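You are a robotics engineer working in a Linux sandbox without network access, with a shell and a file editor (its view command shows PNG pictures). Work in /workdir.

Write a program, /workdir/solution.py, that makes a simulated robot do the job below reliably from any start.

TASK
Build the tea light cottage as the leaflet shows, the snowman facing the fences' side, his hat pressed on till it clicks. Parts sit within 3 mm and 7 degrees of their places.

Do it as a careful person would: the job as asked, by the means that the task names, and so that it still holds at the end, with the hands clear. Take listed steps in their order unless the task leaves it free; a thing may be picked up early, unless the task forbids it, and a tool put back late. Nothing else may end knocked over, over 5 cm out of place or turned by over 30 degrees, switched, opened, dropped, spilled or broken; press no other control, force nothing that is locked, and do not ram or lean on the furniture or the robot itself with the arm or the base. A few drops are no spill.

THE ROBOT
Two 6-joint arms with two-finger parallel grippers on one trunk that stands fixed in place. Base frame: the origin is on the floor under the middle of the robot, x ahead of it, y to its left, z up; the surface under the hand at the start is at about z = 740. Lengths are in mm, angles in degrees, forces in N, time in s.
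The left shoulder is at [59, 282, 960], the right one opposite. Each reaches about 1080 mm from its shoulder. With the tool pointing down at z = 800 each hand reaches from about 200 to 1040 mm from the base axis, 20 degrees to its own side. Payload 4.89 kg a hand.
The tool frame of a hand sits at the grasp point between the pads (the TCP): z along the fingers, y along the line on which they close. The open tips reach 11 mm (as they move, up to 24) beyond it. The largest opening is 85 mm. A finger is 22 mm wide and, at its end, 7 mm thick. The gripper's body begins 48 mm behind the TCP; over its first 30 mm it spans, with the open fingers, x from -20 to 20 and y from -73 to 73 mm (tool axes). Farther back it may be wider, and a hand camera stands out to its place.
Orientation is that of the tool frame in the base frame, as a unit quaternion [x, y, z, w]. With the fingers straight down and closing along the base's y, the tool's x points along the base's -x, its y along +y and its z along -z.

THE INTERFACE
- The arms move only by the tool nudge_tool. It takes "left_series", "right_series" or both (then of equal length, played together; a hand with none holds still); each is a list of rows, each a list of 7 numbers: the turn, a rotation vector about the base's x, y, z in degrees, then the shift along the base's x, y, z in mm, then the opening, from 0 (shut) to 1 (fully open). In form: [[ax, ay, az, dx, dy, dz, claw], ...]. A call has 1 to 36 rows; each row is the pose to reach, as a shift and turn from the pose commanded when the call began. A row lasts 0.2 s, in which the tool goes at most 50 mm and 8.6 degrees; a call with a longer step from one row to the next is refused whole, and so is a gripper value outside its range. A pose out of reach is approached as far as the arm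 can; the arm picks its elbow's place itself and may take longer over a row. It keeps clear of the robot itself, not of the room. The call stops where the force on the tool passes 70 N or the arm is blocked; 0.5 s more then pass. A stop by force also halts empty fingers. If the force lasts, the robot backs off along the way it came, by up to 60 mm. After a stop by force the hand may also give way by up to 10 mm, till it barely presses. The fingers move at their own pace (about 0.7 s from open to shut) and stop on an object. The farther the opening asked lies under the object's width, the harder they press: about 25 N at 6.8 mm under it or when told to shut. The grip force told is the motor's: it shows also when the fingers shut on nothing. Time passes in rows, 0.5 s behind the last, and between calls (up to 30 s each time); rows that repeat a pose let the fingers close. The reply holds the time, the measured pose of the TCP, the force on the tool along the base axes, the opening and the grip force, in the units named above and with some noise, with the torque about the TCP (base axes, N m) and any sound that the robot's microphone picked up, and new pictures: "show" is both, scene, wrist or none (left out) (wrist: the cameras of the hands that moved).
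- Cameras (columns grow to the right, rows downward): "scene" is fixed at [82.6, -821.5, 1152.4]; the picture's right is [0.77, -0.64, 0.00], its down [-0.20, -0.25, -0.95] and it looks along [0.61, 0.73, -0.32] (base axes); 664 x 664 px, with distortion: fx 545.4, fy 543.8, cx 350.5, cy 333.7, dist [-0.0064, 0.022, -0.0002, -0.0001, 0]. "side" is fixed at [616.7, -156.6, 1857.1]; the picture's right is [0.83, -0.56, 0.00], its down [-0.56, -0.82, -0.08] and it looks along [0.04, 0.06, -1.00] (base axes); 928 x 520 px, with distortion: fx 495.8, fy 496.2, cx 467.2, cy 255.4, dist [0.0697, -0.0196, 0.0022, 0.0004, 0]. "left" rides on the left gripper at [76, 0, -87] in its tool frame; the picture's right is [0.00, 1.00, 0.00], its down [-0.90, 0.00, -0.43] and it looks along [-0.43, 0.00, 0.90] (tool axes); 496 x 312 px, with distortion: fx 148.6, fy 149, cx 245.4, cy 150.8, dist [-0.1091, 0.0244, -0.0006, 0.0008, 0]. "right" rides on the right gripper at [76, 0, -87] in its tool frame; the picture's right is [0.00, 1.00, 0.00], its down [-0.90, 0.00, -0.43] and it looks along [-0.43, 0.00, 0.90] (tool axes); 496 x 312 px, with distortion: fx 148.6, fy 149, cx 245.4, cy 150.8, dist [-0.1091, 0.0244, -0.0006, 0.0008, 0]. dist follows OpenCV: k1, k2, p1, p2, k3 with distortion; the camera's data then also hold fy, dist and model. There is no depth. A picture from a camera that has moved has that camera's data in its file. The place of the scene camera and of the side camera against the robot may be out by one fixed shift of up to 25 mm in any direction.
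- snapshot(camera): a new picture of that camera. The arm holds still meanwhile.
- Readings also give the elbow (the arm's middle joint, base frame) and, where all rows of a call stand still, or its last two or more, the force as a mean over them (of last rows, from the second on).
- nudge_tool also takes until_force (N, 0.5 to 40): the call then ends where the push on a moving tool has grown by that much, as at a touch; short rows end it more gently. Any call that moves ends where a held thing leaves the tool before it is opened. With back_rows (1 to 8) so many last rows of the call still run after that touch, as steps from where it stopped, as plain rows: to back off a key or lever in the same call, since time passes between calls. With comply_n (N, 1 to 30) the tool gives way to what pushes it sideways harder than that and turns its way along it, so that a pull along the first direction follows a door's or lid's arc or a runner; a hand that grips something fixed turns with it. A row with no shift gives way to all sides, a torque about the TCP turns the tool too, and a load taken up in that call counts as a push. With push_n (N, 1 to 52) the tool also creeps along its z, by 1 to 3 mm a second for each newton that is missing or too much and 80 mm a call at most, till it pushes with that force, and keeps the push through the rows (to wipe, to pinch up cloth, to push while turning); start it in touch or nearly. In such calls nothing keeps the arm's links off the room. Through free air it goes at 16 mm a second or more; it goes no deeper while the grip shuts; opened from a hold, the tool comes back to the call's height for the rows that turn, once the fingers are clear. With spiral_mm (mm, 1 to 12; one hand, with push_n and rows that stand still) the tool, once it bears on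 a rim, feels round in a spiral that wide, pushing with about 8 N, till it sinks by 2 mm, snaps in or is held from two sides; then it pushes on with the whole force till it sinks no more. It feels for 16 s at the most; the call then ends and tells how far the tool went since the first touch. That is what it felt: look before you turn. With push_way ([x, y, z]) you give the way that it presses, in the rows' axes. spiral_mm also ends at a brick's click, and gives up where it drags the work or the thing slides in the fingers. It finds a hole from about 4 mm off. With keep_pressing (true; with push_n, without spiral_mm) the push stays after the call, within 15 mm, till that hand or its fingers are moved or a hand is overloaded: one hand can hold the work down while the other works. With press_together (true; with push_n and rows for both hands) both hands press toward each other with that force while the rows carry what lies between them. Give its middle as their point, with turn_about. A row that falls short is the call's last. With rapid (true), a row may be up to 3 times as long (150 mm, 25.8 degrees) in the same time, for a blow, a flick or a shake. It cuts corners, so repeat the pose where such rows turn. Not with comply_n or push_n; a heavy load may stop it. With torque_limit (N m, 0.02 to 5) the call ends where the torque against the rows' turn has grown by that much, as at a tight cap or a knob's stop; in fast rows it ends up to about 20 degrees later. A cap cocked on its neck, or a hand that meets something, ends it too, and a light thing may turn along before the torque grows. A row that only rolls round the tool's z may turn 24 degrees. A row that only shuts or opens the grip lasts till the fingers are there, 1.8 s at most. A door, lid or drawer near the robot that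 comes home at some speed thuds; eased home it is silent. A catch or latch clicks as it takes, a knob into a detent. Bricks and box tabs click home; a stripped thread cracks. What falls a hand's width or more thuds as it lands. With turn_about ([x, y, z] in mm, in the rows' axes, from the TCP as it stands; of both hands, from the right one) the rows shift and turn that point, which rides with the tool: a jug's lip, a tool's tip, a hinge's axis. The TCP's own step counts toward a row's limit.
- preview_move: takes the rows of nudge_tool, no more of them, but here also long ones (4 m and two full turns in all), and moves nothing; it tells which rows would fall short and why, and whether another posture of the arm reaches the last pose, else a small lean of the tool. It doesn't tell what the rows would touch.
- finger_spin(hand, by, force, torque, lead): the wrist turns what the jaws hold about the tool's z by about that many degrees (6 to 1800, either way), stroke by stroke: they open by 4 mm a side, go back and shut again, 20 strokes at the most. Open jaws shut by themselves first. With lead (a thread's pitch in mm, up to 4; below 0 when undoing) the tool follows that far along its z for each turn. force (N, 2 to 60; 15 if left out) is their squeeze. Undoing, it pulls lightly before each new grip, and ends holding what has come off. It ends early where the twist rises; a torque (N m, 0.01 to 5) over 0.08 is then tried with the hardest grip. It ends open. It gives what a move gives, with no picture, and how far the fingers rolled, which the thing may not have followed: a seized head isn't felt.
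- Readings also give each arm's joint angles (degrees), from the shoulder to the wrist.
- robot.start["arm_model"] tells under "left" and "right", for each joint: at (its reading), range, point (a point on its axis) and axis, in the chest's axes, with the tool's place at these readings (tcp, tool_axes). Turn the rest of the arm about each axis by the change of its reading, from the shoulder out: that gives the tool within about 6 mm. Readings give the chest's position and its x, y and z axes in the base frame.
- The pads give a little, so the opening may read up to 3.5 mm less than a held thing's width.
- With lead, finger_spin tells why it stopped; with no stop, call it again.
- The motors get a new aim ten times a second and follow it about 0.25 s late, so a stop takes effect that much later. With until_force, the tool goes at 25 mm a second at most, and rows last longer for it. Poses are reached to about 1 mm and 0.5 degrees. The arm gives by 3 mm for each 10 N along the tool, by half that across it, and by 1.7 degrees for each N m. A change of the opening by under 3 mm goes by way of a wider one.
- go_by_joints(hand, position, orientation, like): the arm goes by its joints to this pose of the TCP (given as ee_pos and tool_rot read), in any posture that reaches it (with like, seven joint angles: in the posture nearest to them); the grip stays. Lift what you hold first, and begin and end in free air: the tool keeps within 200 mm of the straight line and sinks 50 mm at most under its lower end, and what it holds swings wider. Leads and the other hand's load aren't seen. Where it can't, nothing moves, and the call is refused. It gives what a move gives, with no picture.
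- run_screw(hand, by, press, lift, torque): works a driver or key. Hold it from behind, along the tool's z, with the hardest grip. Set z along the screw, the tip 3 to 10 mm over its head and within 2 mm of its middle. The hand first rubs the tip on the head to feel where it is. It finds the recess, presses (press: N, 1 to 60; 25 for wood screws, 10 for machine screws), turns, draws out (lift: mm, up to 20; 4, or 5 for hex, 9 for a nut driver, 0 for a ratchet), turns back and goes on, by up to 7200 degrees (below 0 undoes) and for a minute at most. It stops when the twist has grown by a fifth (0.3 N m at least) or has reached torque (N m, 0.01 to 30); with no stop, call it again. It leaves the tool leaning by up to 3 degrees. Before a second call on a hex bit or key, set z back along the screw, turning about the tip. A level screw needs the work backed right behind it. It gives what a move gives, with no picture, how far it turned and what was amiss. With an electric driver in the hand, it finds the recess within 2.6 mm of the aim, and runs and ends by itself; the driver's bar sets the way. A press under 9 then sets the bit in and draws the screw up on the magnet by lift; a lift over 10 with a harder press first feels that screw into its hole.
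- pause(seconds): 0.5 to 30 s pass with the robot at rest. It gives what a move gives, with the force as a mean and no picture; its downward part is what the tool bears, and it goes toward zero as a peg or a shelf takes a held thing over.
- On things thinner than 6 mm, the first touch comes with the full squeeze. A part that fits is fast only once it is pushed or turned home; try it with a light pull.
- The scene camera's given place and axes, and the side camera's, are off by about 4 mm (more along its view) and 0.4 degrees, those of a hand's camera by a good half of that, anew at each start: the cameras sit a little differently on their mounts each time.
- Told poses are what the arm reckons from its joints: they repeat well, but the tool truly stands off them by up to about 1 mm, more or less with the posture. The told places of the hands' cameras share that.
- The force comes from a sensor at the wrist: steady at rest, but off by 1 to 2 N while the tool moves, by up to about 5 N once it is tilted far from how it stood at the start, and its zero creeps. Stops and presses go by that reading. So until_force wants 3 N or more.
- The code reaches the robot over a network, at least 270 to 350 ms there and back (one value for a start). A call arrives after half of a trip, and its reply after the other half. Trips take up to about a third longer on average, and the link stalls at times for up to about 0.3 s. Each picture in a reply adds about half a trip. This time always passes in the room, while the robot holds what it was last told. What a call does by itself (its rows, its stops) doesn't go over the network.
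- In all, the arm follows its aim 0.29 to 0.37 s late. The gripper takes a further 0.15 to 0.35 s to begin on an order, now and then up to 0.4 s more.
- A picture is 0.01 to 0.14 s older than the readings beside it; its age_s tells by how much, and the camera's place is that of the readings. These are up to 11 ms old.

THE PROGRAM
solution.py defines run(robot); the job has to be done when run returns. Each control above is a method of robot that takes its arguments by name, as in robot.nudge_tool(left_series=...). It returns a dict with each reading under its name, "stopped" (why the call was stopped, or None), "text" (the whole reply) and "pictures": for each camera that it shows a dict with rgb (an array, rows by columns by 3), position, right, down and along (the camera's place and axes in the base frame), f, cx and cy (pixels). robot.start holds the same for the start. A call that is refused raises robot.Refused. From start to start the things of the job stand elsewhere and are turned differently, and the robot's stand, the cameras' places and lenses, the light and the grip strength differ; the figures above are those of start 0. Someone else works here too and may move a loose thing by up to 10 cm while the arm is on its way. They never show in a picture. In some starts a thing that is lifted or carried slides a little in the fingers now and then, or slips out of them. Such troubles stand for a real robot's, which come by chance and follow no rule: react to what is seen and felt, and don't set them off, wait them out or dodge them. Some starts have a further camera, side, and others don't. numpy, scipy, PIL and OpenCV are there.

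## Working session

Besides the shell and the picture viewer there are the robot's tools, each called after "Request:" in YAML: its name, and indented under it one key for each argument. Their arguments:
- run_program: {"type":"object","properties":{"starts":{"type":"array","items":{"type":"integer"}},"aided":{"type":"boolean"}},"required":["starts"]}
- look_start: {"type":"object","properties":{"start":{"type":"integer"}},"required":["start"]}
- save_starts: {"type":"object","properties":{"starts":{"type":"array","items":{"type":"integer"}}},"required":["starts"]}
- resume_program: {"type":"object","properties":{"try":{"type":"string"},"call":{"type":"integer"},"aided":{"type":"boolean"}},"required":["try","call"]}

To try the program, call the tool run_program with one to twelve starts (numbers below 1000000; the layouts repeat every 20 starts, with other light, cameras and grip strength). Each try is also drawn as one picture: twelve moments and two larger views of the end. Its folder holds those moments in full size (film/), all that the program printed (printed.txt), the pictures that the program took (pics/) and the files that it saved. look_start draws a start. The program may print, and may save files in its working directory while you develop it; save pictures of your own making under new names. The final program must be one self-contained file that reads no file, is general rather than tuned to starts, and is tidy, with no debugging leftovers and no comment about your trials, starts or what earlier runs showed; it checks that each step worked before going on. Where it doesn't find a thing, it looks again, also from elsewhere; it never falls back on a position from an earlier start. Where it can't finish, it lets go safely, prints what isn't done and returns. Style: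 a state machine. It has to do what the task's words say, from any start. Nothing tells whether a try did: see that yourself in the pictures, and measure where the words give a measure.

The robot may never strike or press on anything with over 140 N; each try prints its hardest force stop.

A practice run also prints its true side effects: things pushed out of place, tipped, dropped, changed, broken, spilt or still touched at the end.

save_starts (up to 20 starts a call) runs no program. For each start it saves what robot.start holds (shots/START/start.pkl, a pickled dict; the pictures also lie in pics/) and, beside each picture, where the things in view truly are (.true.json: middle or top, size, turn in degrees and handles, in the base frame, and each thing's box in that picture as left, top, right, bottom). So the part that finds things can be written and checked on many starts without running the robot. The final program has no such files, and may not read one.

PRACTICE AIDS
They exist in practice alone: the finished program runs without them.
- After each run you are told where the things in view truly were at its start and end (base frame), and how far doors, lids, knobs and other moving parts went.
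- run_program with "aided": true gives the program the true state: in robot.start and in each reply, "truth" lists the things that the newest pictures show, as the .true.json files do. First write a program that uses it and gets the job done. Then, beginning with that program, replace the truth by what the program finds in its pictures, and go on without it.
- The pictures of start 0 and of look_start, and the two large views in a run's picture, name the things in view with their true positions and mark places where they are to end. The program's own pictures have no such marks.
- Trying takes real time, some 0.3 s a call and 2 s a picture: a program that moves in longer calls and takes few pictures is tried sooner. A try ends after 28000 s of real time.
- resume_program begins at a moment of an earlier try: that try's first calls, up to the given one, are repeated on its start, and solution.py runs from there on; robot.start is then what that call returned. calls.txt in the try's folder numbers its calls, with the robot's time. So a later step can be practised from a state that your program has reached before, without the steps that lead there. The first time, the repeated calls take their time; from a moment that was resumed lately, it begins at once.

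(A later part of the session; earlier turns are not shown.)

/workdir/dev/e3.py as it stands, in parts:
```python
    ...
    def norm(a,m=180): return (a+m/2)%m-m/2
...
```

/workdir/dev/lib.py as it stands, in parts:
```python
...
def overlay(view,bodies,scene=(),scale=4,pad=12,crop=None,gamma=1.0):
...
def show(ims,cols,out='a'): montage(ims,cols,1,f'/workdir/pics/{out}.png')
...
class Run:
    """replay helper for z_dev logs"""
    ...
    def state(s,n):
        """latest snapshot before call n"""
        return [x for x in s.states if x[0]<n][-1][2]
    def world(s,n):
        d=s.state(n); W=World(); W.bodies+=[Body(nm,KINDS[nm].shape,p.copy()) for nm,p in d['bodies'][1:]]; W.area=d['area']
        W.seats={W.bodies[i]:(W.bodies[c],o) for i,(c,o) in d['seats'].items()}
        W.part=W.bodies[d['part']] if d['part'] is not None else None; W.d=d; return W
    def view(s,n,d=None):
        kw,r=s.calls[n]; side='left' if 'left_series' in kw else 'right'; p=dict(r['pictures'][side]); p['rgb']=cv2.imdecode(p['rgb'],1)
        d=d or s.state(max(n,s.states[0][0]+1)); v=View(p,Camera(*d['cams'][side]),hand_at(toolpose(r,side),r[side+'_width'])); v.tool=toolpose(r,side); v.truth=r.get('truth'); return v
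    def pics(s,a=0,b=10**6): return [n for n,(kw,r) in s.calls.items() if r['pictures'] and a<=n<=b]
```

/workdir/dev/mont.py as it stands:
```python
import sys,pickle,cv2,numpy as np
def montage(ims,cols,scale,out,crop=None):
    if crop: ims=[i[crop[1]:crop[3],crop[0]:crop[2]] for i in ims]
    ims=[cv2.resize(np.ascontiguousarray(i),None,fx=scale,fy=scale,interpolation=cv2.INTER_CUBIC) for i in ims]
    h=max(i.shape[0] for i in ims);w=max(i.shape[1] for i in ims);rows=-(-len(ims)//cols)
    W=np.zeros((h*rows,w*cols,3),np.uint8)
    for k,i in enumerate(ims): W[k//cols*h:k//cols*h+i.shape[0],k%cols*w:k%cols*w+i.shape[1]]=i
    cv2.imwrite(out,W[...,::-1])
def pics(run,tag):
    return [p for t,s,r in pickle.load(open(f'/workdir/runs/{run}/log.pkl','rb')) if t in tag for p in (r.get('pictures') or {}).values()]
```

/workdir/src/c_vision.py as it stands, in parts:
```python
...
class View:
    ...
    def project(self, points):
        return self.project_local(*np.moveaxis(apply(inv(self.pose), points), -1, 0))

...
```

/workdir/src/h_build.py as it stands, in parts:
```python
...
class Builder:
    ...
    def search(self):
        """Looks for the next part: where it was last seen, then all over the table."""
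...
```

```bash
cd /workdir; grep -h real runs/010*/dev.txt; cat > dev/brief.py <<'E'
import sys,re
for f in sys.argv[1:]:
    print('#####',f); line=''
    for l in open(f'/workdir/runs/{f}/dev.txt'):
        l=re.sub(r'\s+',' ',l.strip()).replace('[ ','[').replace(' ]',']')
        if '===' in l: print(line); line=l.split(' ')[0]+' '+l.split('===')[1].replace(' final True','').replace(' cost','')
        elif 'look->' in l: line+=' '+(re.search(r'\[err.*',l) or re.search('$',l)).group(0).replace('slant ','s').replace(' tilt 0/0','')
        elif l.startswith('load'): line+=' L'+(re.search(r'\[err.*',l) or re.search('$',l)).group(0).replace('err ','').replace(' tilt 0/0','')
        elif l.startswith('landed'): m=re.findall(r'-?[\d.]+',l); line+=f' ({float(m[0]):g},{float(m[1]):g},{float(m[2]):g})'
        elif l.startswith('placed'): line+=' P '+' '.join(re.findall(r' [daq][\d.]+',l))
        elif 'recover' in l: line+='\n    '+l
        elif l.startswith(('SLIDE','real')): line+=' '+l
    print(line)
E
python3 dev/brief.py 010_start7 010_start8 010_start0
```

```text
real 1487s cpu 76s
real 2352s cpu 78s
real 490s cpu 50s
real 980s cpu 50s
real 1284s cpu 59s
real 728s cpu 47s
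real 1566s cpu 91s
real 1225s cpu 57s
##### 010_start7

c21  0 tea light right 1.9 [err [-0.3 0.1 1.] yaw -6] s0 w38 L[[-0.1 0.3 1.5] yaw -6 tilt 1/0] (0.6,0.3,1.5) P  d2.0  a1.3  q0.77
c38  1 post left 1.4 [err [-1.1 0.7 1.2] yaw -0] s0 w20 L[[-1.5 -0.1 1.4] yaw -0] (-0.2,-0.3,-0.4) P  d0.6  a0.6  q0.86
c53  2 post left 1.5 [err [-0.6 0.7 0.2] yaw -0] s0 w20 L[[0.8 0.4 0.1] yaw 0] (-0.5,-0.5,8.8) (0.3,0.3,9.8) (-0.4,-0.7,-1.1) P  d0.7  a0.8  q1.00
c83  3 post left 1.5 [err [-0.6 0.9 0.2] yaw -0] s0 w20 L[[0.5 0.6 0.8] yaw 0] (-0.7,0.7,9.9) (-0.6,-0,0.7) P  d0.4  a0.4  q0.81
c107  4 post left 1.2 [err [-0.7 1. 1.1] yaw -0] s0 w20 L[[-1.2 0.1 1.4] yaw 0 tilt 0/1] (0.4,-0.1,10) (-0,0.4,10.7) (0.3,-0.1,0.6) P  d0.7  a0.7  q0.92
c136  5 window gable left 1.5 [err [-1.2 0.7 1.1] yaw -0] s0 w6 L[[-1.2 0.3 0.7] yaw -0] (0.3,-0.8,1.5) (0.5,-1,1.3) P  d1.6  a0.4  q0.91
c154  6 door gable left 1.6 [err [-0.8 0.4 0.3] yaw 0] s0 w6 L[[-0.4 -0.1 -0.] yaw -0] (-0.2,-0.2,0.5) P  d1.3  a0.9  q0.93
c171  7 side wall left 1.4 [err [-1.5 0.2 0.8] yaw 0] s0 w6 L[[-0.5 1.3 0.2] yaw 0] (-0.1,0.3,0.7) P  d0.2  a1.0  q0.74
c188  8 side wall left 1.4 [err [-1.1 0.3 0.5] yaw 0] s0 w6 L[[-0.4 0.6 0.4] yaw 0] (-0,0.1,0) P  d0.1  a1.1  q0.76
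c205  9 snowman right 2.4  L (0.7,-0.7,-2) P  d3.5  a5.8  q0.56
    c224 recover->CHOOSE 0s the snowman is not in its place
c224  9 snowman right 3.2  L (0.1,-0.3,-0.7) P  d1.2  a1.7  q0.51
c241  10 hat right 1.8  L (-0.3,-0.1,-1.6) P  d1.3  a1.3  q0.90
c261  11 roof right 1.3 [err [-0.9 -0.1 1.3] yaw -0 tilt 7/7] s7 w14 L[[-0.6 -0.1 1.1] yaw -0 tilt 1/1] (0.2,0.8,2) (0.4,1.2,1.8) P  d1.6  a0.3  q0.81
c280  12 chimney right 1.2 [err [-0.9 -0.6 0.5] yaw -0] s0 w24 L[[0. -0.5 0.1] yaw 0] (0.2,-0.2,1.3) P  d1.1  a0.7  q0.83
c297  13 fir right 1.4 [err [-0.3 0.4 0.8] yaw 1] s0 w8.0 L[[-0.4 -0.1 0.3] yaw -0] (-0.3,-0.1,-1.3) P  d0.6  a0.8  q1.00
c314  14 fir right 2.4 [err [-0.4 0.2 1.1] yaw 1] s15 w8.0 L[[0.1 -0.2 1.] yaw -0 tilt 0/1] (0.5,-0.2,8.3) (0.8,-0.5,8.1) (0.6,-0.3,8.5) (0.8,-0.3,-1.6) P  d0.3  a2.1  q0.98
c350  15 fence right 1.8 [err [-0.5 0.4 0.5] yaw 0] s0 w6 L[[0.5 0.1 -0.5] yaw -0 tilt 1/0] (0.6,0.2,-1.3) P  d0.6  a0.9  q0.97
c367  16 fence right 3.2 [err [-0.5 -0.3 0.9] yaw 1] s0 w6 L[[0.2 -0. 0.9] yaw 0 tilt 0/1]
    c377 recover->CARRY 0s the plinth is not to be seen L[[0. 0.1 0.9] yaw -0 tilt 1/1]
    c380 recover->CARRY 0s the plinth is not to be seen L[[0.2 0.4 0.6] yaw -0 tilt 1/1]
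    c383 recover->FINISH 0s the plinth is not to be seen real 1566s cpu 91s
##### 010_start8

c21  0 tea light right 1.8 [err [-0.4 1.4 1.] yaw -4] s0 w38 L[[-1.3 2.6 1.1] yaw -5] (-0.7,-0.5,1.2) P  d1.1  a3.2  q0.78
c38  1 post left 1.3 [err [0.4 0.8 0.1] yaw -0] s0 w20 L[[0.3 0.8 0.4] yaw 0] (0.2,0.3,-1.4) P  d1.0  a0.5  q0.62
c57  2 post left 1.4 [err [-0.1 1.3 0.3] yaw -0] s0 w20 L[[-0.2 0.9 -0.1] yaw 0 tilt 0/1] (0.1,0.1,-0.8) P  d0.7  a0.6  q0.50
c74  3 post left 1.6 [err [0.2 0.7 0.2] yaw -0] s0 w20 L[[-0.1 0.1 -0.1] yaw -1] (-0.8,0.4,0.1) P  d0.8  a0.4  q0.89
c92  4 post left 1.7 [err [-0.4 1.2 1.] yaw -1] s0 w20 L[[-0.6 0.8 1.6] yaw 0 tilt 0/1] (-0.1,0.1,10.4) (0,0.2,0.6) P  d0.5  a0.5  q0.92
c112  5 window gable left 1.6 [err [-0.4 0.5 0.7] yaw -1] s0 w6 L[[0.1 0.6 0.4] yaw 0] (0.5,0.5,1.1) P  d1.3  a0.7  q0.80
c130  6 door gable left 1.5 [err [-0.5 1.4 0.4] yaw -0] s0 w6 L[[0.4 0.5 0.4] yaw 0] (-0.5,0.3,-0) P  d1.3  a2.5  q0.80
c147  7 side wall left 1.5 [err [0.1 1.3 0.7] yaw -0] s0 w6 L[[-1.4 0.4 0.8] yaw 0] (-0.3,-0.1,0.3) P  d0.2  a1.0  q0.95
c164  8 side wall left 1.6 [err [-0.4 0.9 -0.1] yaw -1] s0 w6 L[[-0.1 0.3 -0.1] yaw 0] (0.1,0.1,-0.6) P  d0.3  a0.2  q0.79
c181  9 snowman right 2.5  L (-0.3,0.1,9.8) (-0.7,-0.3,9.9) (0.3,-0.5,9.8) (0.8,0.5,9.8) (0.3,-0.2,9.8) (0.3,-0,9.8) (-0.1,0.3,9.7) (0.2,-1.1,9.6) (-0.6,-0.4,9.8)
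    c245 recover->CARRY 0s the snowman does not go into its place L (-0.5,-0,9.4) (0.5,-0.5,9.8) (-0.3,-0.1,9.6) (0.9,-0,9.3) (0,0.2,9.6) (0.5,0.2,9.4) (0.2,0,9.5) (0.6,0.2,9.6) (0.2,0,9.6)
    c302 recover->CARRY 0s the snowman does not go into its place L (0.1,-0.1,9.7) (0.2,0.4,9.6) (-0,0.1,9.8) (-0,-0.7,9.6) (-0.3,-0.4,9.6) (0.8,0.2,9.7) (-0.9,-0.1,9.8) (-0.2,0.3,9.7) (-0.5,-0.7,9.7)
    c359 recover->FINISH 0s the snowman does not go into its place real 1225s cpu 57s
##### 010_start0

c21  0 tea light right 2.1 [err [0.2 0.2 1.2] yaw 1] s0 w38 L[[-0.2 0.3 0.8] yaw 2] (-0.3,0.4,0.8) P  d1.6  a1.2  q0.86
c38  1 post left 1.3 [err [0. -1. 0.1] yaw -1] s0 w20 L[[-0. -0. -0.3] yaw 0 tilt 0/1] (-0.2,0.8,-1.3) P  d0.7  a1.0  q0.75
c56  2 post left 1.5 [err [0.2 -1. 0.3] yaw -1] s0 w20 L[[-0.6 0.7 0.8] yaw -1] (-0.2,-0.4,10.2) (-0.2,-0.2,10.4) (-0.4,0.2,10.2) (1.1,0.2,8.5) (-0.1,-0.5,10.1) (1.1,-0,8.9) (1.2,0.5,-0.7) P  d0.2  a0.6  q0.82
c107  3 post left 1.5 [err [0.2 -1.4 0.4] yaw -1] s0 w20
    c115 recover->CHOOSE 0s the post has slipped out of the fingers
c115  3 post left 1.5 [err [-0.7 -1.1 0.5] yaw -0] s0 w20 L[[-0.3 -0.6 0.7] yaw 1] (-0,-0.3,-0.8) P  d0.6  a0.3  q0.90
c153  4 post left 1.2 [err [0.3 -1.3 -0.2] yaw -0] s0 w20 L[[-0.7 -1.5 0.2] yaw -1] (0.2,0.2,-0.8) P  d0.5  a0.3  q0.73
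c170  5 window gable left 1.5 [err [0.5 -1.5 0.5] yaw -0] s0 w6 L[[-0.6 -0. 1.] yaw 0] (0.1,-0.5,72.6) (-0.1,-0.7,1) P  d1.1  a0.3  q0.92
c188  6 door gable left 1.6 [err [-0.3 -1.2 0.] yaw -1] s0 w6 L[[1. -0.6 0.2] yaw 0] (0.3,-0.3,0.3) P  d0.3  a0.4  q0.90
c205  7 side wall left 1.4 [err [-0.4 -1.1 0.4] yaw -0] s0 w6 L[[-0.7 -1.2 0.9] yaw 0] (0.7,0.3,0.3) P  d0.5  a1.4  q0.77
c221  8 side wall left 1.4 [err [0.2 -0.8 0.1] yaw -1] s0 w6 L[[-0.8 -1.4 0.4] yaw 0] (0.3,0.4,0.1) P  d0.3  a0.7  q0.73
c238  9 snowman right 2.8  L (-0.2,0.5,8.4) (0.8,0.2,8.9) (-0.3,0.5,8.1) (-0.5,0.5,8.2) (0.6,-0.9,9) (-0.2,0,9.1) (0.6,-0.7,9.1) (1.2,0,8.8) (0.7,0.3,9)
    c301 recover->CARRY 0s the snowman does not go into its place L (-0.4,0.6,8.5) (-0.5,0.8,8.3) (-0.3,0.6,8.4) (0.1,-0.3,9) (0.4,0.9,9.1) (0.2,0.8,8.9) (-0.3,-0.2,9.2) (1.1,0.4,9.1) (0.5,0.8,8.9)
    c358 recover->CARRY 0s the snowman does not go into its place L (-0.1,1,8.3) (-0.3,-0.1,8.9) (-0.5,1.2,8) (0.5,0.6,8.7) (0,0.3,8.4) (0,0.4,8.4) (-0.3,0.9,8.4) (0.1,-0.5,8.9) (0.7,-0.7,8.7)
    c412 recover->FINISH 0s the snowman does not go into its place real 1487s cpu 76s
```

```bash
cd /workdir; python3 dev/brief.py 010_start1 010_start2 010_start4 010_start5 010_start6 | cut -c1-330; grep -n -A22 '=== 10 hat' runs/010_start7/dev.txt | cut -c1-220;  grep -n -A30 '=== 10 hat' runs/010_start1/dev.txt | cut -c1-220
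```

```text
##### 010_start1

c21  0 tea light right 2.0 [err [-0. 0.5 3.4] yaw -6] s0 w38 L[[0.1 0.3 3.9] yaw -7] SLIDE [-0.1 -0.3 -3.9] (-0.4,0.3,-0.6) P  d1.2  a1.7  q0.81
c38  1 post left 1.3 [err [-0.1 1.3 -0.1] yaw -0] s0 w20 L[[0.2 0.7 0.4] yaw -0] (0.5,0.6,8.9) (0.7,0.5,8.6) (0.7,-0.5,8.5) (0.6,-0.3,-1.3) P  d1.0  a0.6  q0.72
c72  2 post left 1.4 [err [0.2 1.4 0.1] yaw -0] s0 w20
    c80 recover->CHOOSE 0s the post has slipped out of the fingers
c80  2 post left 1.5 [err [0.5 1.5 0.1] yaw -0] s0 w20 L[[-0.1 0.6 -0.2] yaw -0 tilt 1/0] (0.1,-0.6,-1) P  d0.4  a0.3  q0.60
c97  3 post left 1.6 [err [-0.2 0.9 -0.] yaw -0] s0 w20 L[[-0.2 -1. 0.3] yaw -0 tilt 1/1] (0.4,-0,10.8) (0.6,0.3,10.8) (-1.1,-0.1,10) (-1.1,0,9) (-0.7,-0.2,9.9) (-0.9,0.3,-0.1) P  d0.3  a0.5  q0.90
c146  4 post right 7.2 [err [-0.3 0.9 -0.1] yaw -16 tilt 90/90] s45 w20 L[[0.9 0.2 -0.2] yaw -0 tilt 0/1] (-0.2,-0.7,6.8) (-0.2,-0.9,6.7) (-0.1,-0.2,6.6) (-0.2,-0.2,6.5) (-0.2,0.1,6.6) (-0.1,0,6.5) (0.2,0.4,6.6) (0.4,0.4,6.5) (0.5,-0.1,6.4) (0.6,-0.2,6.4) (-0.2,0.4,6.7) (-0.7,0.7,6.8) (-0.4,1.1,6.7) (-0.3,1,6.6) (-0.5,0.2,6.9) (
    c219 recover->CARRY 0s the post does not go into its place L[[0.7 -0. 7.5] yaw 1 tilt 0/1] SLIDE [-0.7 0. -7.5]
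    c221 recover->CHOOSE 0s the post has slipped out of the fingers
c227  4 post left 1.8 [err [0.1 1.5 -0.1] yaw -0] s0 w20 L[[-0.5 0.2 3.4] yaw -0] SLIDE [0.5 -0.2 -3.4] (0.1,0.3,-0.1) P  d0.2  a0.7  q0.72
c244  5 window gable left 1.5 [err [0. 1.2 0.3] yaw -0] s0 w6 L[[0. 1. -0.1] yaw 0] (0.3,0.4,0.6) P  d1.3  a2.3  q0.90
c261  6 door gable left 1.5 [err [0.1 0.6 0.3] yaw -1] s0 w6 L[[0.6 1. 0.5] yaw -0] (0.8,0.3,0.3) P  d1.4  a2.4  q0.89
c278  7 side wall left 1.5 [err [0.2 0.8 -0.] yaw -0] s0 w6 L[[1.4 0.4 -0.] yaw 0 tilt 1/1] (-0.3,0.6,0.4) P  d1.1  a1.7  q0.92
c295  8 side wall left 1.7 [err [0.4 0.5 0.2] yaw -0] s0 w6 L[[-0.8 -0.3 0.8] yaw -0] (0.4,-1,73.1) (0.1,-0.2,-0.3) P  d0.4  a0.5  q0.95
c318  9 snowman right 2.9  L (1,-0,7.1) (0.5,0.3,7.9) (-0.5,0.1,8.1) (1,-0,7) (-0.5,-0.5,8.3) (0.7,0,7.5) (-0.8,0.7,8.2) (0.8,0.2,7.1) (0.6,0.2,7.5)
    c378 recover->CARRY 0s the snowman does not go into its place L (0.4,-0.3,7.5) (0.5,0.2,7.3) (-0.5,0.4,8.4) (0.5,0.3,7.9) (-0.2,0,8.5) (0.8,-0.1,6.9) (0.6,-0.1,-2.4) P  d0.5  a2.2  q0.45
c417  10 hat right 2.0  L (0.6,-0.6,-2.3) P  d1.7  a1.2  q0.86
c437  11 roof right 1.7 [err [0.4 0.8 1.3] yaw 0 tilt 7/7] s7 w14 L[[0.2 -0.6 7.3] yaw -0 tilt 1/0] (-0.7,-0.9,8.1) (-0.4,-1.1,8) (-0.5,-0,8.1) (-0.5,-0.6,8.1) (-0.3,0.2,8.2) (-0.2,0,8.2) (0.1,0.9,8) (-0,0.9,8) (0.1,0,8.1) (0.2,0,8) (0.1,-1.2,8.2) (0.1,-0.9,8.1) (0.7,-0.5,8.5) (0.6,-0.8,8.4) (-2.1,-0.5,9) (-1.8,-0.9,7.9) (0.7,-0
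    c511 recover->CARRY 0s the roof does not go into its place L[[-0.2 -1.4 10.2] yaw 0 tilt 1/1] (-0.7,-0.1,10.7) (-0.7,-0.6,10.7) (-0.3,0.5,10.7) (-0.3,-0,10.8) (-0.2,0.4,10.7) (-0.1,0.2,10.7) (0.2,-0.3,11) (-0.1,-0.1,10.8) (-0.1,-0.7,11) (-0.4,-0.1,10.8) (-0.1,-0.7,10.8) (0.1,-0.7,10.7) (-0.2,-0,10.6) (-0.1,0.1,10.6) (-0.2,0.
    c577 recover->CARRY 0s the roof does not go into its place L[[-0.3 -0.5 10.1] yaw 0 tilt 2/0] (-0.2,-0.2,10.3) (-0.7,-0.9,10.2) (0.4,-0.6,10.6) (-0.1,-0.6,10.2) (-0.7,0.1,10.1) (-0.6,0.1,10) (0.1,0.7,10.3) (-0.1,-0,10.3) (0.1,0.2,10.6) (-0.1,0.4,10.2) (0.5,-0.2,10.6) (0.1,-0.4,10.2) (0.2,-0.9,10.4) (-0,-1.2,10.1) (0.7,0.2,10
    c640 recover->FINISH 0s the roof does not go into its place real 2352s cpu 78s
##### 010_start2

c21  0 tea light right 1.9 [err [0.4 -0.9 3.5] yaw -3] s0 w38 L[[1.4 -1.4 3.6] yaw -3 tilt 1/0] SLIDE [-1.4 1.4 -3.6] (-0.6,0.2,-0.7) P  d0.7  a2.8  q0.79
c38  1 post left 1.3 [err [0.3 -0.5 0.1] yaw -0] s0 w20
    c47 recover->CHOOSE 0s the post has slipped out of the fingers
c47  1 post left 1.3 [err [0.1 0. 0.] yaw -0] s0 w20 L[[0.7 0.2 1.2] yaw 0 tilt 0/1] (-0.3,-0.1,0.6) P  d0.9  a1.2  q0.79
c61  2 post left 1.5 [err [0.7 -0.3 0.1] yaw -0] s0 w20 L[[-0.6 0.4 0.2] yaw 0] (0.1,0.1,8.7) (-0.7,-0,8.4) (0.6,-0.4,9) (-0.1,-1.2,9.7) (0,0.1,-1.2) P  d0.5  a1.0  q0.50
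c102  3 post right 1.9
    c104 recover->CHOOSE 0s the right arm finds no free way
c104  3 post right 1.9
    c104 recover->CHOOSE 0s the right arm finds no free way
c104  3 post right 1.9
    c104 recover->FINISH 0s the right arm finds no free way real 490s cpu 50s
##### 010_start4

c21  0 tea light right 1.9 [err [1.8 0.4 0.7] yaw 2] s0 w38 L[[0.6 0.8 1.2] yaw 2] (-0.3,0.2,1.2) P  d1.6  a2.7  q0.59
c38  1 post left 1.2 [err [1.5 -0.2 0.2] yaw -0] s0 w20 L[[1.2 0.3 -0.1] yaw 0] (0.9,-0.1,8.9) (-0.4,-0.2,-1.2) P  d0.7  a0.4  q0.84
c62  2 post left 1.4 [err [1. 0.3 0.2] yaw -0] s0 w20 L[[0.3 1.8 3.1] yaw 0 tilt 0/1] SLIDE [-0.3 -1.8 -3.1] (-0.9,0.1,9) (0.7,-0.1,10.3) (-0.6,-0.1,9.4) (-0.3,-0.3,9.2) (0.4,0.1,10) (0.8,0.6,10.2) (-1,0.8,-0.7) P  d0.4  a0.5  q0.50
c115  3 post left 1.6 [err [1.6 -0.4 0.1] yaw 0] s0 w20 L[[-0.9 0.3 -0.] yaw -1] (-0.2,-0.2,11) (-0.3,-0.2,11) (-0.3,0.4,10.5) (0.6,0.9,10.3) (0.3,0.9,10) (0.4,0.7,10) (0.7,-0.4,11.2) (1.1,1,9.7) (1,-0.1,11.1)
    c180 recover->CARRY 0s the post does not go into its place L[[-0.3 0.4 -0.] yaw 0] (-0.8,0.3,11.1) (0.2,0.4,10.6) (-0.3,0.1,11.4) (-0.3,0.1,10.6) (0.3,-0.3,11.4) (-0.1,-1.2,11.3) (-1.4,-0.6,11.1) (0.6,-0.8,11.3) (-0.7,-0.7,11.2)
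    c236 recover->CARRY 0s the post does not go into its place L[[0. 0. -0.2] yaw 0] (0.4,1.2,11.7) (0.4,0.1,12.6) (-0.4,0.6,12) (-0.6,-0.5,12.7) (0.3,0.7,12) (0,0.1,12.4) (0.2,-0.6,12.5) (-0.3,0.7,11.9) (-0.6,0.2,12.1)
    c290 recover->FINISH 0s the post does not go into its place real 980s cpu 50s
##### 010_start5

c21  0 tea light right 1.9 [err [-0.3 -0.6 0.9] yaw -2] s0 w38 L[[-0.5 0.4 1.5] yaw -2 tilt 1/0] (0.2,0.2,1.3) P  d2.3  a2.1  q0.75
c38  1 post left 1.2 [err [-0.1 -0.6 0.2] yaw -0] s0 w20 L[[-0.1 0. -0.1] yaw -0] (0.3,0.5,-1.2) P  d0.9  a0.5  q0.77
c57  2 post left 1.3 [err [-0.2 -0.6 0.2] yaw -0] s0 w20 L[[-0.7 0.1 -0.] yaw -0] (1.2,0.1,-0.9) P  d0.5  a0.4  q0.92
c75  3 post left 1.3 [err [-0.2 -0.9 0.2] yaw -0] s0 w20 L[[0.1 0.4 0.4] yaw 0] (-0.8,-0.4,8.9) (-0.4,-0.7,9) (0.2,-0.5,9.1) (-0.4,0.5,9.8) (-0,-0.7,8.7) (0.5,-0.4,9.1) (0.6,0.6,9.8) (-0.3,-0.7,8.9) (0.2,-0.2,9.3)
    c134 recover->CARRY 0s the post does not go into its place L[[-0.1 -0.3 -0.1] yaw 0] (-0.2,-1,9.2) (-0.3,1,10.2) (-0.7,-1,9) (0,-0.8,8.9) (-0.5,-0.9,-0.9) P  d0.7  a0.5  q0.99
c167  4 post left 1.1 [err [-0.7 -0.5 0.9] yaw 0] s0 w20 L[[0.1 -0.8 1.2] yaw -0] (0.2,0,-0.4) P  d0.3  a0.5  q0.88
c184  5 window gable left 1.3 [err [-0.6 -1.2 0.8] yaw -0] s0 w6 L[[0.5 -0.3 0.6] yaw 0] (0.4,0.7,1.2) P  d0.4  a0.7  q0.99
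c201  6 door gable left 1.5 [err [-0.7 -1.6 0.7] yaw -0] s0 w6 L[[-1.2 0.1 0.8] yaw 0] (-0.3,-0.7,1.3) P  d1.2  a0.4  q0.90
c218  7 side wall left 1.2 [err [-0.6 -1.3 0.3] yaw 0] s0 w6 L[[0.4 -1.3 0.5] yaw -0] (-0,0.9,73.3) (0.3,-0.2,1) P  d0.5  a1.8  q0.90
c238  8 side wall left 1.2 [err [-0.4 -1.2 0.4] yaw -0] s0 w6 L[[-0.3 -0.8 0.9] yaw 0] (0.2,-0.2,0.3) P  d0.5  a1.9  q0.84
c255  9 snowman right 2.6  L (-0.3,0.6,8.8) (0.6,-0.1,9.6) (-0.8,0.2,8.2) (-0.6,0.2,8.7) (0.5,-0.5,9.7) (-0.6,0.4,8.6) (-0.2,-0.1,9.1) (-0.5,0.3,8.7) (0.8,0.2,9.6)
    c321 recover->CARRY 0s the snowman does not go into its place L (-0.4,0.3,8.6) (0.3,-0.1,9.4) (-0.2,-0.1,8.9) (-0.5,0.3,9) (0.1,0.7,9.4) (-0.4,-1.4,9.8) (0.4,-0.3,9.5) (0.3,-0.2,9.3) (-0.6,0.3,9.1)
    c374 recover->CARRY 0s the snowman does not go into its place
    c375 recover->FINISH 0s the snowman has slipped out of the fingers real 1284s cpu 59s
##### 010_start6

c21  0 tea light right 1.8 [err [-0.6 -0.9 1.2] yaw 5] s0 w38 L[[-0.6 -1. 1.8] yaw 4] (0.5,0.1,1.4) P  d2.1  a2.1  q0.88
c38  1 post left 1.4 [err [-1. -0. 0.1] yaw -0] s0 w20 L[[0.4 0.7 0.5] yaw 0] (-0.4,-0.1,9.3) (-0.3,0.3,9.4) (0.6,0.3,9.3) (0.4,-0.1,9.4) (0,-1.2,9.4) (0.3,0.4,9.4) (0.3,0.3,9.5) (0.2,-0.9,9.6) (0.4,1.1,9.3)
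    c105 recover->CARRY 0s the post does not go into its place L[[1.1 1.3 -0.2] yaw -0] (0.3,0.1,9.5) (-0.5,-0.5,9.3) (-0.4,1,9.5) (-0.3,0,9.4) (0,-0.8,9.5) (0.2,0.6,9.4) (0.1,-0.3,9.4) (0.4,-0.1,9.5) (0.6,0.1,9.2)
    c160 recover->CARRY 0s the post does not go into its place L[[1.1 0.9 -0.3] yaw 1] (-0.3,-0,9.5) (1,0.5,9.3) (0.2,-0.7,9.4) (-0.6,0.4,9.4) (0.5,0.2,9.4) (0.5,0.3,9.6) (-0.3,0.6,9.6) (-0.9,-0.3,9.2) (-0.5,-0.6,9.5)
    c212 recover->FINISH 0s the post does not go into its place real 728s cpu 47s
165:c241 choose->LOOK 1s === 10 hat right cost 1.8 final True
166-    settle hat sh0.87 [405.3 -49.  739.9] -178 l0
167-c243 look->PICK 1s [405.3 -49.  739.9] l0  slant 0 w18
168-    c246 [6] z773.8 F[0.0, -0.6, 0.0] T[0.09, 0.01, 0.02] w29.9  
169-c248 pick->CARRY 0s w 17.7
170-    load foot[-0.3  0.3  0. ] rot[-0.1 -0.3  0. ] q0.86 
171-    c255 [5] z836.8 F[0.4, -0.6, 3.8] T[0.12, -0.13, 0.01] w17.7  heard: snap
172-      landed [-0.3 -0.1 -1.6] 0.0
173-c255 seat->PRESS 0s height -1.6 side [-0.3 -0.1] 0.0
174-    c256 [15] z835.4 F[0.3, -0.6, 0.9] T[0.09, 0.01, 0.01] w17.7 F-STOP 
175-    c257 [25] z835.1 F[0.3, -0.1, 1.5] T[0.08, -0.08, 0.01] w17.7 F-STOP 
176-    c258 [38] z834.7 F[-2.3, -1.2, 27.5] T[-0.02, -0.03, 0.02] w17.7  
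177-c258 press->CHECK 0s height -3.7 side [-1.1 -0.4] 0.0
178-    placed hat d1.3 a1.3 [-0.6  0.4 -1.2] [ 0.4  1.2 -0.3] q0.90
179-c261 check->CHOOSE 0s 
180-c261 choose->LOOK 0s === 11 roof right cost 1.3 final True
181-    settle roof sh0.57 [ 525.  -512.8  806.5] 84 l7
182-    best roof sh0.57 g332 [ 524.9 -513.3  806. ] l7 2s
183-    settle roof sh0.57 [ 525.  -512.8  806.5] 84 l7
184-c263 look->PICK 3s [ 525.  -512.8  806.5] l7 [err [-0.9 -0.1  1.3] yaw -0 tilt 7/7] slant 7 w14
185-    c266 [6] z833.3 F[-0.8, -0.7, -0.2] T[0.1, -0.12, 0.01] w26.5  
186-c268 pick->CARRY 0s w 14.0
187-    load foot[-0.1 -0.4  0.3] rot[ 0.1 -0.2 -0.1] q0.84 [err [-0.6 -0.1  1.1] yaw -0 tilt 1/1]
281:c417 choose->LOOK 0s === 10 hat right cost 2.0 final True
282-    settle hat sh0.84 [ 751.1 -303.9  755.7] -44 l0
283-c419 look->PICK 0s [ 751.1 -303.9  755.7] l0  slant 0 w18
284-    c422 [6] z789.9 F[-0.8, 0.0, -0.7] T[0.0, -0.13, 0.0] w29.9  
285-c424 pick->CARRY 0s w 18.0
286-    load foot[-0.7  0.1 -0.1] rot[-0.1 -0.4 -0. ] q0.75 
287-    c431 [5] z838.1 F[-0.6, -1.5, 1.0] T[-0.16, -0.07, 0.0] w18.0  heard: snap
288-      landed [ 0.6 -0.6 -2.3] 0.1
289-c431 seat->PRESS 0s height -2.3 side [ 0.6 -0.6] 0.1
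290-    c432 [15] z837.9 F[-0.6, -0.8, 0.2] T[0.01, -0.15, 0.01] w18.0 F-STOP 
291-    c433 [25] z835.6 F[-3.6, -2.0, 22.5] T[-0.1, -0.08, -0.01] w18.0  
292-    c434 [38] z834.2 F[-8.1, -3.5, 46.4] T[-0.31, 0.18, 0.01] w18.0  
293-c434 press->CHECK 0s height -6.2 side [0.8 1.5] 0.1
294-    placed hat d1.7 a1.2 [ 0.3 -0.5 -1.6] [-0.5 -1.1 -1.1] q0.86
295-c437 check->CHOOSE 0s 
296-c437 choose->LOOK 0s === 11 roof right cost 1.7 final True
297-    settle roof sh0.58 [ 668.4 -420.9  806.4] 88 l7
298-    best roof sh0.58 g362 [ 668.4 -420.9  806.5] l7 1s
299-    settle roof sh0.58 [ 668.4 -420.9  806.4] 88 l7
300-c439 look->PICK 2s [ 668.4 -420.9  806.4] l7 [err [0.4 0.8 1.3] yaw 0 tilt 7/7] slant 7 w14
301-    c442 [6] z833.5 F[-0.5, 0.5, -0.8] T[-0.05, -0.09, -0.01] w25.7  
302-c444 pick->CARRY 0s w 13.9
303-    load foot[ 0.  -0.3  0.1] rot[ 1.2 -0.2  0.2] q0.45 [err [ 0.2 -0.6  7.3] yaw -0 tilt 1/0]
304-    track plinth True d[-0.2 -0.6 -0.9] 0.0 q0.70
305-    c452 [5] z917.4 F[-1.1, 0.1, -1.1] T[0.01, -0.17, 0.0] w13.9 F-STOP 
306-      landed [-0.7 -0.9  8.1] -0.0
307-    c453 [14] z917.3 F[-0.9, 0.3, 0.2] T[0.0, -0.1, 0.0] w13.9 F-STOP 
308-      landed [-0.4 -1.1  8. ] 0.1
309-c454 seat->SEAT 0s height 18.9 side [-0.5 -0.8] 0.1
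310-    c459 [5] z917.4 F[-0.8, 0.4, -0.2] T[-0.03, -0.12, 0.01] w13.9 F-STOP 
311-      landed [-0.5 -0.   8.1] -0.0
```

View /workdir/runs/010_start7/film.png

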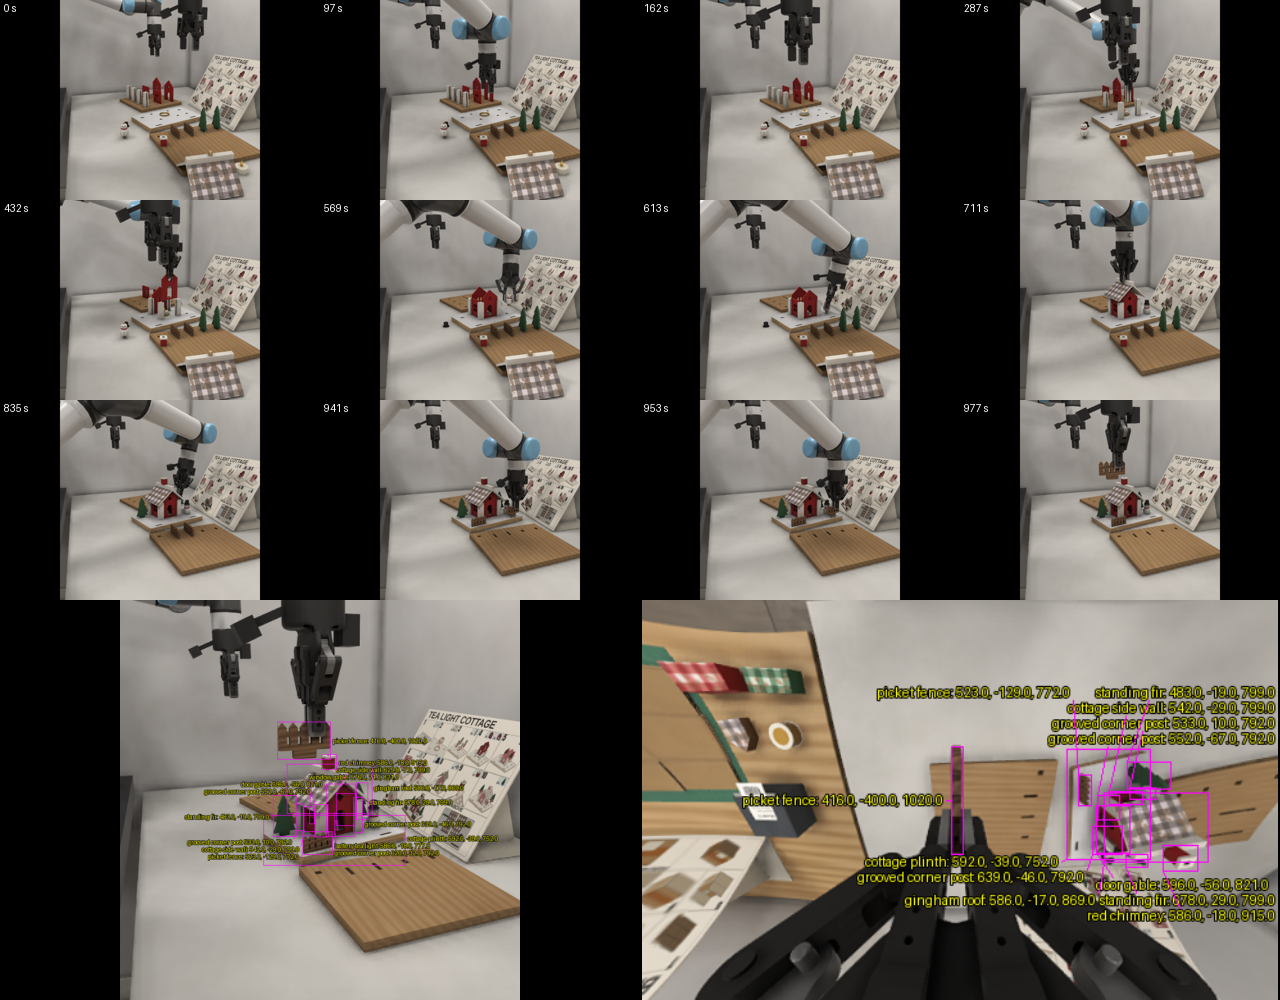

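```bash
cd /workdir/dev; export OMP_NUM_THREADS=1 OPENBLAS_NUM_THREADS=1; cat > t27.py <<'E'
from lib import *
def dump(name,a,b):
    R=Run(name); print(name)
    for n in range(a,b+1):
        kw,r=R.calls[n]; s='left' if 'left_series' in kw else 'right'
        print(' ',n,r['time'],len(kw[s+'_series']),np.round(kw[s+'_series'][-1][3:6],1),r[s+'_ee_pos'],r[s+'_contact_force'],r[s+'_torque'],r[s+'_width'],r[s+'_gripper_force'],(r['stopped'] or '')[:60],re.findall('heard.*',r['text']))
if __name__=='__main__':
    dump('010_start0',112,116); dump('010_start1',77,81); dump('010_start1',219,222); dump('010_start2',44,48); dump('010_start5',372,376)
    for s in (0,1,2,4,5,6,7,8):
        R=Run(f'010_start{s}'); print(s,[(n,re.findall('heard.*',r['text'])[0]) for n,(kw,r) in R.calls.items() if 'heard' in r['text']], 'grip', sorted(r['left_gripper_force'] for kw,r in R.calls.values() if 19<r['left_width']<21)[10])
E
python3 t27.py
```

```text
010_start0
  112 312.0 13 [ -0.1  -0.  -45. ] [584.1, 242.6, 830.9] [-0.5, 0.2, 1.1] [-0.04, -0.08, 0.03] 32.1 0.1  []
  113 313.9 2 [0. 0. 0.] [584.1, 242.6, 830.9] [-0.2, 0.6, 0.8] [-0.08, -0.06, 0.03] 20.1 24.6  []
  114 315.7 4 [ 0.  0. 25.] [584.2, 242.5, 855.4] [-0.5, 0.3, 0.1] [-0.08, -0.09, 0.02] 20.1 25.0  []
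  115 319.0 22 [  89.3 -173.6   23.7] [624.6, 163.5, 958.9] [-0.4, -0.4, 0.1] [0.0, -0.1, 0.03] 0.0 20.6 stopped in row 12 (left hand): the held thing left the tool; ['heard: thud']
  116 323.7 11 [-40.6  87.1 -43. ] [583.9, 251.3, 916.4] [0.5, -0.7, 0.0] [0.06, 0.06, 0.04] 85.2 0.1  []
010_start1
  77 235.9 13 [ -0.   0. -45.] [592.1, 467.2, 830.9] [-0.3, 0.0, 0.7] [-0.01, -0.04, 0.03] 31.6 0.2  []
  78 237.7 2 [0. 0. 0.] [592.1, 467.2, 831.0] [-0.2, -0.2, 0.8] [0.0, -0.02, 0.02] 20.1 43.0  []
  79 239.4 4 [ 0.  0. 25.] [591.9, 467.2, 855.7] [-0.3, -0.2, -0.2] [0.02, -0.07, -0.01] 20.1 42.8  []
  80 244.9 20 [  99.9 -456.4  104.5] [691.8, 11.1, 959.7] [-0.3, 0.6, 0.4] [-0.1, -0.06, 0.0] 0.0 34.3 stopped in row 20 (left hand): the held thing left the tool; ['heard: thud']
  81 250.8 19 [-100.1  402.5  -44.5] [591.4, 413.8, 915.5] [-0.3, -0.3, 0.8] [0.05, -0.06, 0.02] 84.8 0.0  []
010_start1
  219 520.7 6 [ 0.  0. 45.] [765.3, 105.4, 896.5] [-4.4, 2.7, 0.4] [-0.29, -0.35, -0.31] 20.1 42.6  []
  220 522.5 4 [  9.5   9.3 -12.7] [774.7, 114.8, 883.9] [-4.7, 2.1, 1.1] [-0.22, -0.32, -0.25] 20.1 42.3  []
  221 525.3 6 [ -9.3  -7.7 -21.7] [765.8, 107.3, 862.8] [-5.0, 2.1, 1.2] [-0.23, -0.35, -0.27] 0.0 34.1 stopped in row 6 (right hand): the held thing left the tool; []
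  222 530.7 20 [-207.8 -314.   187.3] [557.6, -207.2, 1049.9] [-2.1, 1.1, 0.0] [-0.17, -0.27, -0.08] 0.0 34.4  []
010_start2
  44 176.7 13 [ -0.1   0.  -45. ] [521.6, 350.2, 830.0] [0.0, 0.2, -0.1] [-0.03, -0.01, 0.01] 31.6 0.0  []
  45 178.6 2 [0. 0. 0.] [521.7, 350.2, 830.1] [-0.1, -0.1, -0.1] [0.0, -0.02, 0.01] 20.1 39.6  []
  46 180.4 4 [ 0.  0. 25.] [521.3, 350.0, 855.0] [-0.3, 0.4, -0.7] [-0.06, -0.05, -0.02] 20.1 40.1  []
  47 183.3 22 [ 157.5 -332.5   24. ] [571.9, 243.0, 959.6] [-1.2, 1.7, 0.2] [-0.18, -0.12, 0.01] 0.0 32.3 stopped in row 10 (left hand): the held thing left the tool; ['heard: thud']
  48 187.7 10 [-52.2 115.3 -44.1] [519.3, 358.6, 915.4] [-0.4, 0.3, 0.1] [-0.04, -0.06, 0.01] 85.2 0.1  []
010_start5
  372 755.4 11 [  0.    0.  -16.5] [572.6, 37.5, 799.9] [0.0, -0.7, -0.3] [0.17, 0.01, -0.01] 31.6 39.5 stopped in row 6 (right hand): the force on the tool changed []
  373 756.5 1 [0.  0.  3.9] [572.7, 37.5, 803.8] [-0.2, -1.6, -0.7] [0.24, -0.03, -0.05] 31.6 39.3  []
  374 758.6 6 [ 0.  0. 45.] [572.4, 37.1, 849.3] [0.2, -1.5, -1.6] [0.25, 0.04, -0.05] 31.6 39.5  []
  375 760.3 4 [ 11.1  -4.7 -12.8] [584.7, 32.5, 839.7] [0.7, -1.4, 7.7] [0.21, 0.07, -0.02] 5.6 38.6  []
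  376 764.2 20 [ -92.6 -259.5  214.1] [556.8, -45.5, 1050.4] [-0.3, -1.6, -0.2] [0.21, -0.05, -0.03] 0.0 31.7 stopped in row 14 (right hand): the held thing left the tool ['heard: thud']
0 [(115, 'heard: thud')] grip 24.5
1 [(80, 'heard: thud'), (431, 'heard: snap')] grip 42.5
2 [(47, 'heard: thud')] grip 39.7
4 [] grip 42.3
5 [(376, 'heard: thud')] grip 39.4
6 [] grip 38.4
7 [(255, 'heard: snap')] grip 22.5
8 [] grip 41.7
```

```bash
cd /workdir; grep -A14 'c115 recover' runs/010_start0/dev.txt | cut -c1-200; grep -B12 -A5 '=== 4 post' runs/010_start0/dev.txt | cut -c1-200;  grep -B10 -A5 '=== 3 post' runs/010_start2/dev.txt | head -18| cut -c1-200; grep -A5 '=== 0 tea' runs/010_start[12]/dev.txt | cut -c1-200; grep -h -A4 '=== 9 snow' runs/010_start*/dev.txt | grep -v '\[6\]' | cut -c1-200; grep  '^   snowman' runs/010_start*/dev.txt
```

```text
c115 recover->CHOOSE 0s the post has slipped out of the fingers
c115 choose->LOOK 0s === 3 post left cost 1.5 final True
c117 look->PICK 0s [577.2 180.9 746.5] l0 [err [-0.7 -1.1  0.5] yaw -0 tilt 0/0] slant 0 w20
    c120 [6] z831.7 F[-0.2, -0.3, 0.5] T[0.03, -0.06, 0.05] w32.7  
c122 pick->CARRY 0s w 20.1
    load foot[0. 0. 0.] rot[-0.  0. -0.] q0.92 [err [-0.3 -0.6  0.7] yaw 1 tilt 0/0]
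    c129 [5] z834.5 F[-0.5, 0.2, 0.6] T[-0.04, -0.14, 0.03] w20.1 F-STOP 
      landed [-0.  -0.3 -0.8] 0.3
c129 seat->CHECK 0s height -0.8 side [-0.  -0.3] 0.3
    placed post d0.6 a0.3 [-0.5  0.2 -0.2] [-0.1 -0.  -0.3] q0.90
c132 check->CHOOSE 0s 
c132 choose->SEARCH 0s 
    best post sh0.04 g1 [ 544.6 -340.8  750. ] l90 3s
    best post sh-0.14 g-6 [739.4  -1.7 748.5] l100 2s
    best post sh-0.16 g-18 [ 617.8 -484.7  750. ] l90 2s
    c129 [5] z834.5 F[-0.5, 0.2, 0.6] T[-0.04, -0.14, 0.03] w20.1 F-STOP 
      landed [-0.  -0.3 -0.8] 0.3
c129 seat->CHECK 0s height -0.8 side [-0.  -0.3] 0.3
    placed post d0.6 a0.3 [-0.5  0.2 -0.2] [-0.1 -0.  -0.3] q0.90
c132 check->CHOOSE 0s 
c132 choose->SEARCH 0s 
    best post sh0.04 g1 [ 544.6 -340.8  750. ] l90 3s
    best post sh-0.14 g-6 [739.4  -1.7 748.5] l100 2s
    best post sh-0.16 g-18 [ 617.8 -484.7  750. ] l90 2s
    best post sh-0.02 g-0 [ 752.  -458.9  766. ] l90 3s
    best post sh0.89 g325 [595.5 217.7 756. ] l0 2s
c153 search->CHOOSE 14s 
c153 choose->LOOK 0s === 4 post left cost 1.2 final True
    settle post sh0.86 [595.3 217.7 755.8] -109 l0
c155 look->PICK 0s [595.3 217.7 755.8] l0 [err [ 0.3 -1.3 -0.2] yaw -0 tilt 0/0] slant 0 w20
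    c158 [6] z839.9 F[-0.5, 0.1, 0.8] T[-0.03, -0.08, 0.01] w32.4  
c160 pick->CARRY 0s w 20.1
    load foot[0. 0. 0.] rot[ 0. -0.  0.] q0.95 [err [-0.7 -1.5  0.2] yaw -1 tilt 0/0]
      landed [ 0.6 -0.4  9. ] 0.2
c88 seat->SEAT 0s height 13.1 side [ 0.5 -0.5] 0.2
    c93 [5] z844.2 F[-0.4, 0.1, 0.5] T[-0.02, -0.07, 0.01] w20.1 F-STOP 
      landed [-0.1 -1.2  9.7] -0.3
c94 seat->SEAT 0s height 12.7 side [-0.2 -1.4] -0.3
    c99 [5] z833.3 F[-0.5, 0.1, 0.6] T[0.0, -0.06, 0.02] w20.1 F-STOP 
      landed [ 0.   0.1 -1.2] 0.1
c99 seat->CHECK 0s height -1.2 side [0.  0.1] 0.1
    placed post d0.5 a1.0 [ 0.4  0.4 -0.1] [ 0.7  0.2 -0.7] q0.50
c102 check->CHOOSE 0s 
c102 choose->LOOK 0s === 3 post right cost 1.9 final True
c104 recover->CHOOSE 0s the right arm finds no free way
c104 choose->LOOK 0s === 3 post right cost 1.9 final True
c104 recover->CHOOSE 0s the right arm finds no free way
c104 choose->LOOK 0s === 3 post right cost 1.9 final True
c104 recover->FINISH 0s the right arm finds no free way
real 490s cpu 50s
runs/010_start1/dev.txt:c21 choose->LOOK 1s === 0 tea light right cost 2.0 final True
runs/010_start1/dev.txt-    settle tea light sh0.88 [ 668.  -256.5  759.4] 177 l0
runs/010_start1/dev.txt-c23 look->PICK 1s [ 668.  -256.5  759.4] l0 [err [-0.   0.5  3.4] yaw -6 tilt 0/0] slant 0 w38
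runs/010_start1/dev.txt-    c26 [6] z793.2 F[-0.1, -0.4, 0.4] T[0.06, -0.02, -0.01] w50.0  
runs/010_start1/dev.txt-c28 pick->CARRY 0s w 37.2
runs/010_start1/dev.txt-    load foot[ 0.6 -0.3  0.1] rot[ 0.1  0.2 -0.1] q0.70 [err [0.1 0.3 3.9] yaw -7 tilt 0/0]
--
runs/010_start2/dev.txt:c21 choose->LOOK 1s === 0 tea light right cost 1.9 final True
runs/010_start2/dev.txt-    settle tea light sh0.89 [ 615.4 -378.9  759.5] 102 l0
runs/010_start2/dev.txt-c23 look->PICK 1s [ 615.4 -378.9  759.5] l0 [err [ 0.4 -0.9  3.5] yaw -3 tilt 0/0] slant 0 w38
runs/010_start2/dev.txt-    c26 [6] z792.8 F[0.4, 0.2, 0.5] T[-0.03, 0.07, 0.01] w50.3  
runs/010_start2/dev.txt-c28 pick->CARRY 0s w 37.2
runs/010_start2/dev.txt-    load foot[ 0.6 -0.5  0.1] rot[0.3 0.3 0. ] q0.55 [err [ 1.4 -1.4  3.6] yaw -3 tilt 1/0]
c238 choose->LOOK 2s === 9 snowman right cost 2.8 final True
    settle snowman sh0.45 [ 524.4 -273.3  739.8] 143 l0
    best snowman sh0.42 g22 [ 524.5 -273.2  740. ] l0 2s
    settle snowman sh0.45 [ 524.4 -273.3  739.9] 143 l0
c241 look->PICK 5s [ 524.4 -273.3  739.8] l0  slant 15 w32
--
c318 choose->LOOK 3s === 9 snowman right cost 2.9 final True
    settle snowman sh0.39 [586.1 -48.3 739.8] -22 l0
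    best snowman sh0.15 g9 [583.4 -44.3 746. ] l0 2s
    settle snowman sh0.40 [586.1 -48.3 739.8] 63 l0
c321 look->PICK 5s [586.1 -48.3 739.8] l0  slant 15 w32
--
c255 choose->LOOK 1s === 9 snowman right cost 2.6 final True
    settle snowman sh0.56 [ 370.1 -147.   740. ] -161 l0
    best snowman sh0.54 g25 [ 369.3 -146.7  740.4] l1 2s
    settle snowman sh0.53 [ 370.  -147.1  740.1] 73 l0
c258 look->PICK 3s [ 370.1 -147.   740. ] l0  slant 15 w32
--
c205 choose->LOOK 2s === 9 snowman right cost 2.4 final True
    settle snowman sh0.33 [ 378.7 -160.6  739.9] -16 l0
    best snowman sh0.34 g7 [ 379.7 -160.   738.9] l2 3s
    settle snowman sh0.33 [ 378.7 -160.7  740. ] -16 l0
c208 look->PICK 6s [ 378.7 -160.6  739.9] l0  slant 15 w32
--
c224 choose->LOOK 1s === 9 snowman right cost 3.2 final True
    settle snowman sh0.72 [687.5 -34.3 750. ] 15 l0
c226 look->PICK 1s [687.5 -34.3 750. ] l0  slant 15 w32
c231 pick->CARRY 0s w 31.2
--
c181 choose->LOOK 1s === 9 snowman right cost 2.5 final True
    settle snowman sh0.25 [ 436.8 -440.2  740.1] 81 l0
    best snowman sh0.25 g8 [ 436.9 -440.3  740. ] l0 2s
    settle snowman sh0.24 [ 436.8 -440.2  740.1] 64 l0
c184 look->PICK 4s [ 436.8 -440.2  740.1] l0  slant 15 w32
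runs/010_start0/dev.txt:   snowman [ 524.1 -272.7  740. ] 144 l0 
runs/010_start1/dev.txt:   snowman [585.9 -48.  740. ] 63 l0 
runs/010_start2/dev.txt:   snowman [ 452.8 -200.9  740. ] -70 l0 
runs/010_start4/dev.txt:   snowman [391.7 -89.9 740. ] -65 l0 
runs/010_start5/dev.txt:   snowman [ 369.8 -147.5  740. ] -157 l0 
runs/010_start6/dev.txt:   snowman [ 425.9 -239.8  740. ] 157 l0 
runs/010_start7/dev.txt:   snowman [ 378.1 -160.2  740. ] -7 l0 
runs/010_start8/dev.txt:   snowman [ 436.3 -441.2  740. ] 117 l0 
```

```bash
cd /workdir/dev; export OMP_NUM_THREADS=1 OPENBLAS_NUM_THREADS=1; cat > t28.py <<'E'
from lib import *
ims=[]
for s,a in ((0,238),(1,318),(5,255),(7,205),(8,181)):
    R=Run(f'010_start{s}'); P=R.pics(a+1,a+22)[:4]
    look=[n for n,k,d in R.states if k=='look' and n>a][0]; pick=[n for n,k,d in R.states if k=='pick' and n>a][0]
    for n in P[:3]:
        v=R.view(n); W=R.world(look+1); p=W.part
        if n>pick: p.pose=v.tool@inv(R.state(pick+1)['grip'])
        c=v.project(p.middle); r=36*160/norm(p.middle-v.eye)*.8+4; crop=tuple(int(x) for x in (c[0]-r,c[1]-r,c[0]+r,c[1]+r))
        ims.append(cv2.resize(v.rgb[crop[1]:crop[3],crop[0]:crop[2]],(330,330),interpolation=cv2.INTER_CUBIC))
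        ims.append(overlay(v,[p],W.bodies,scale=330,crop=crop))
show(ims,6)
E
python3 t28.py
```

```text
(no output)
```

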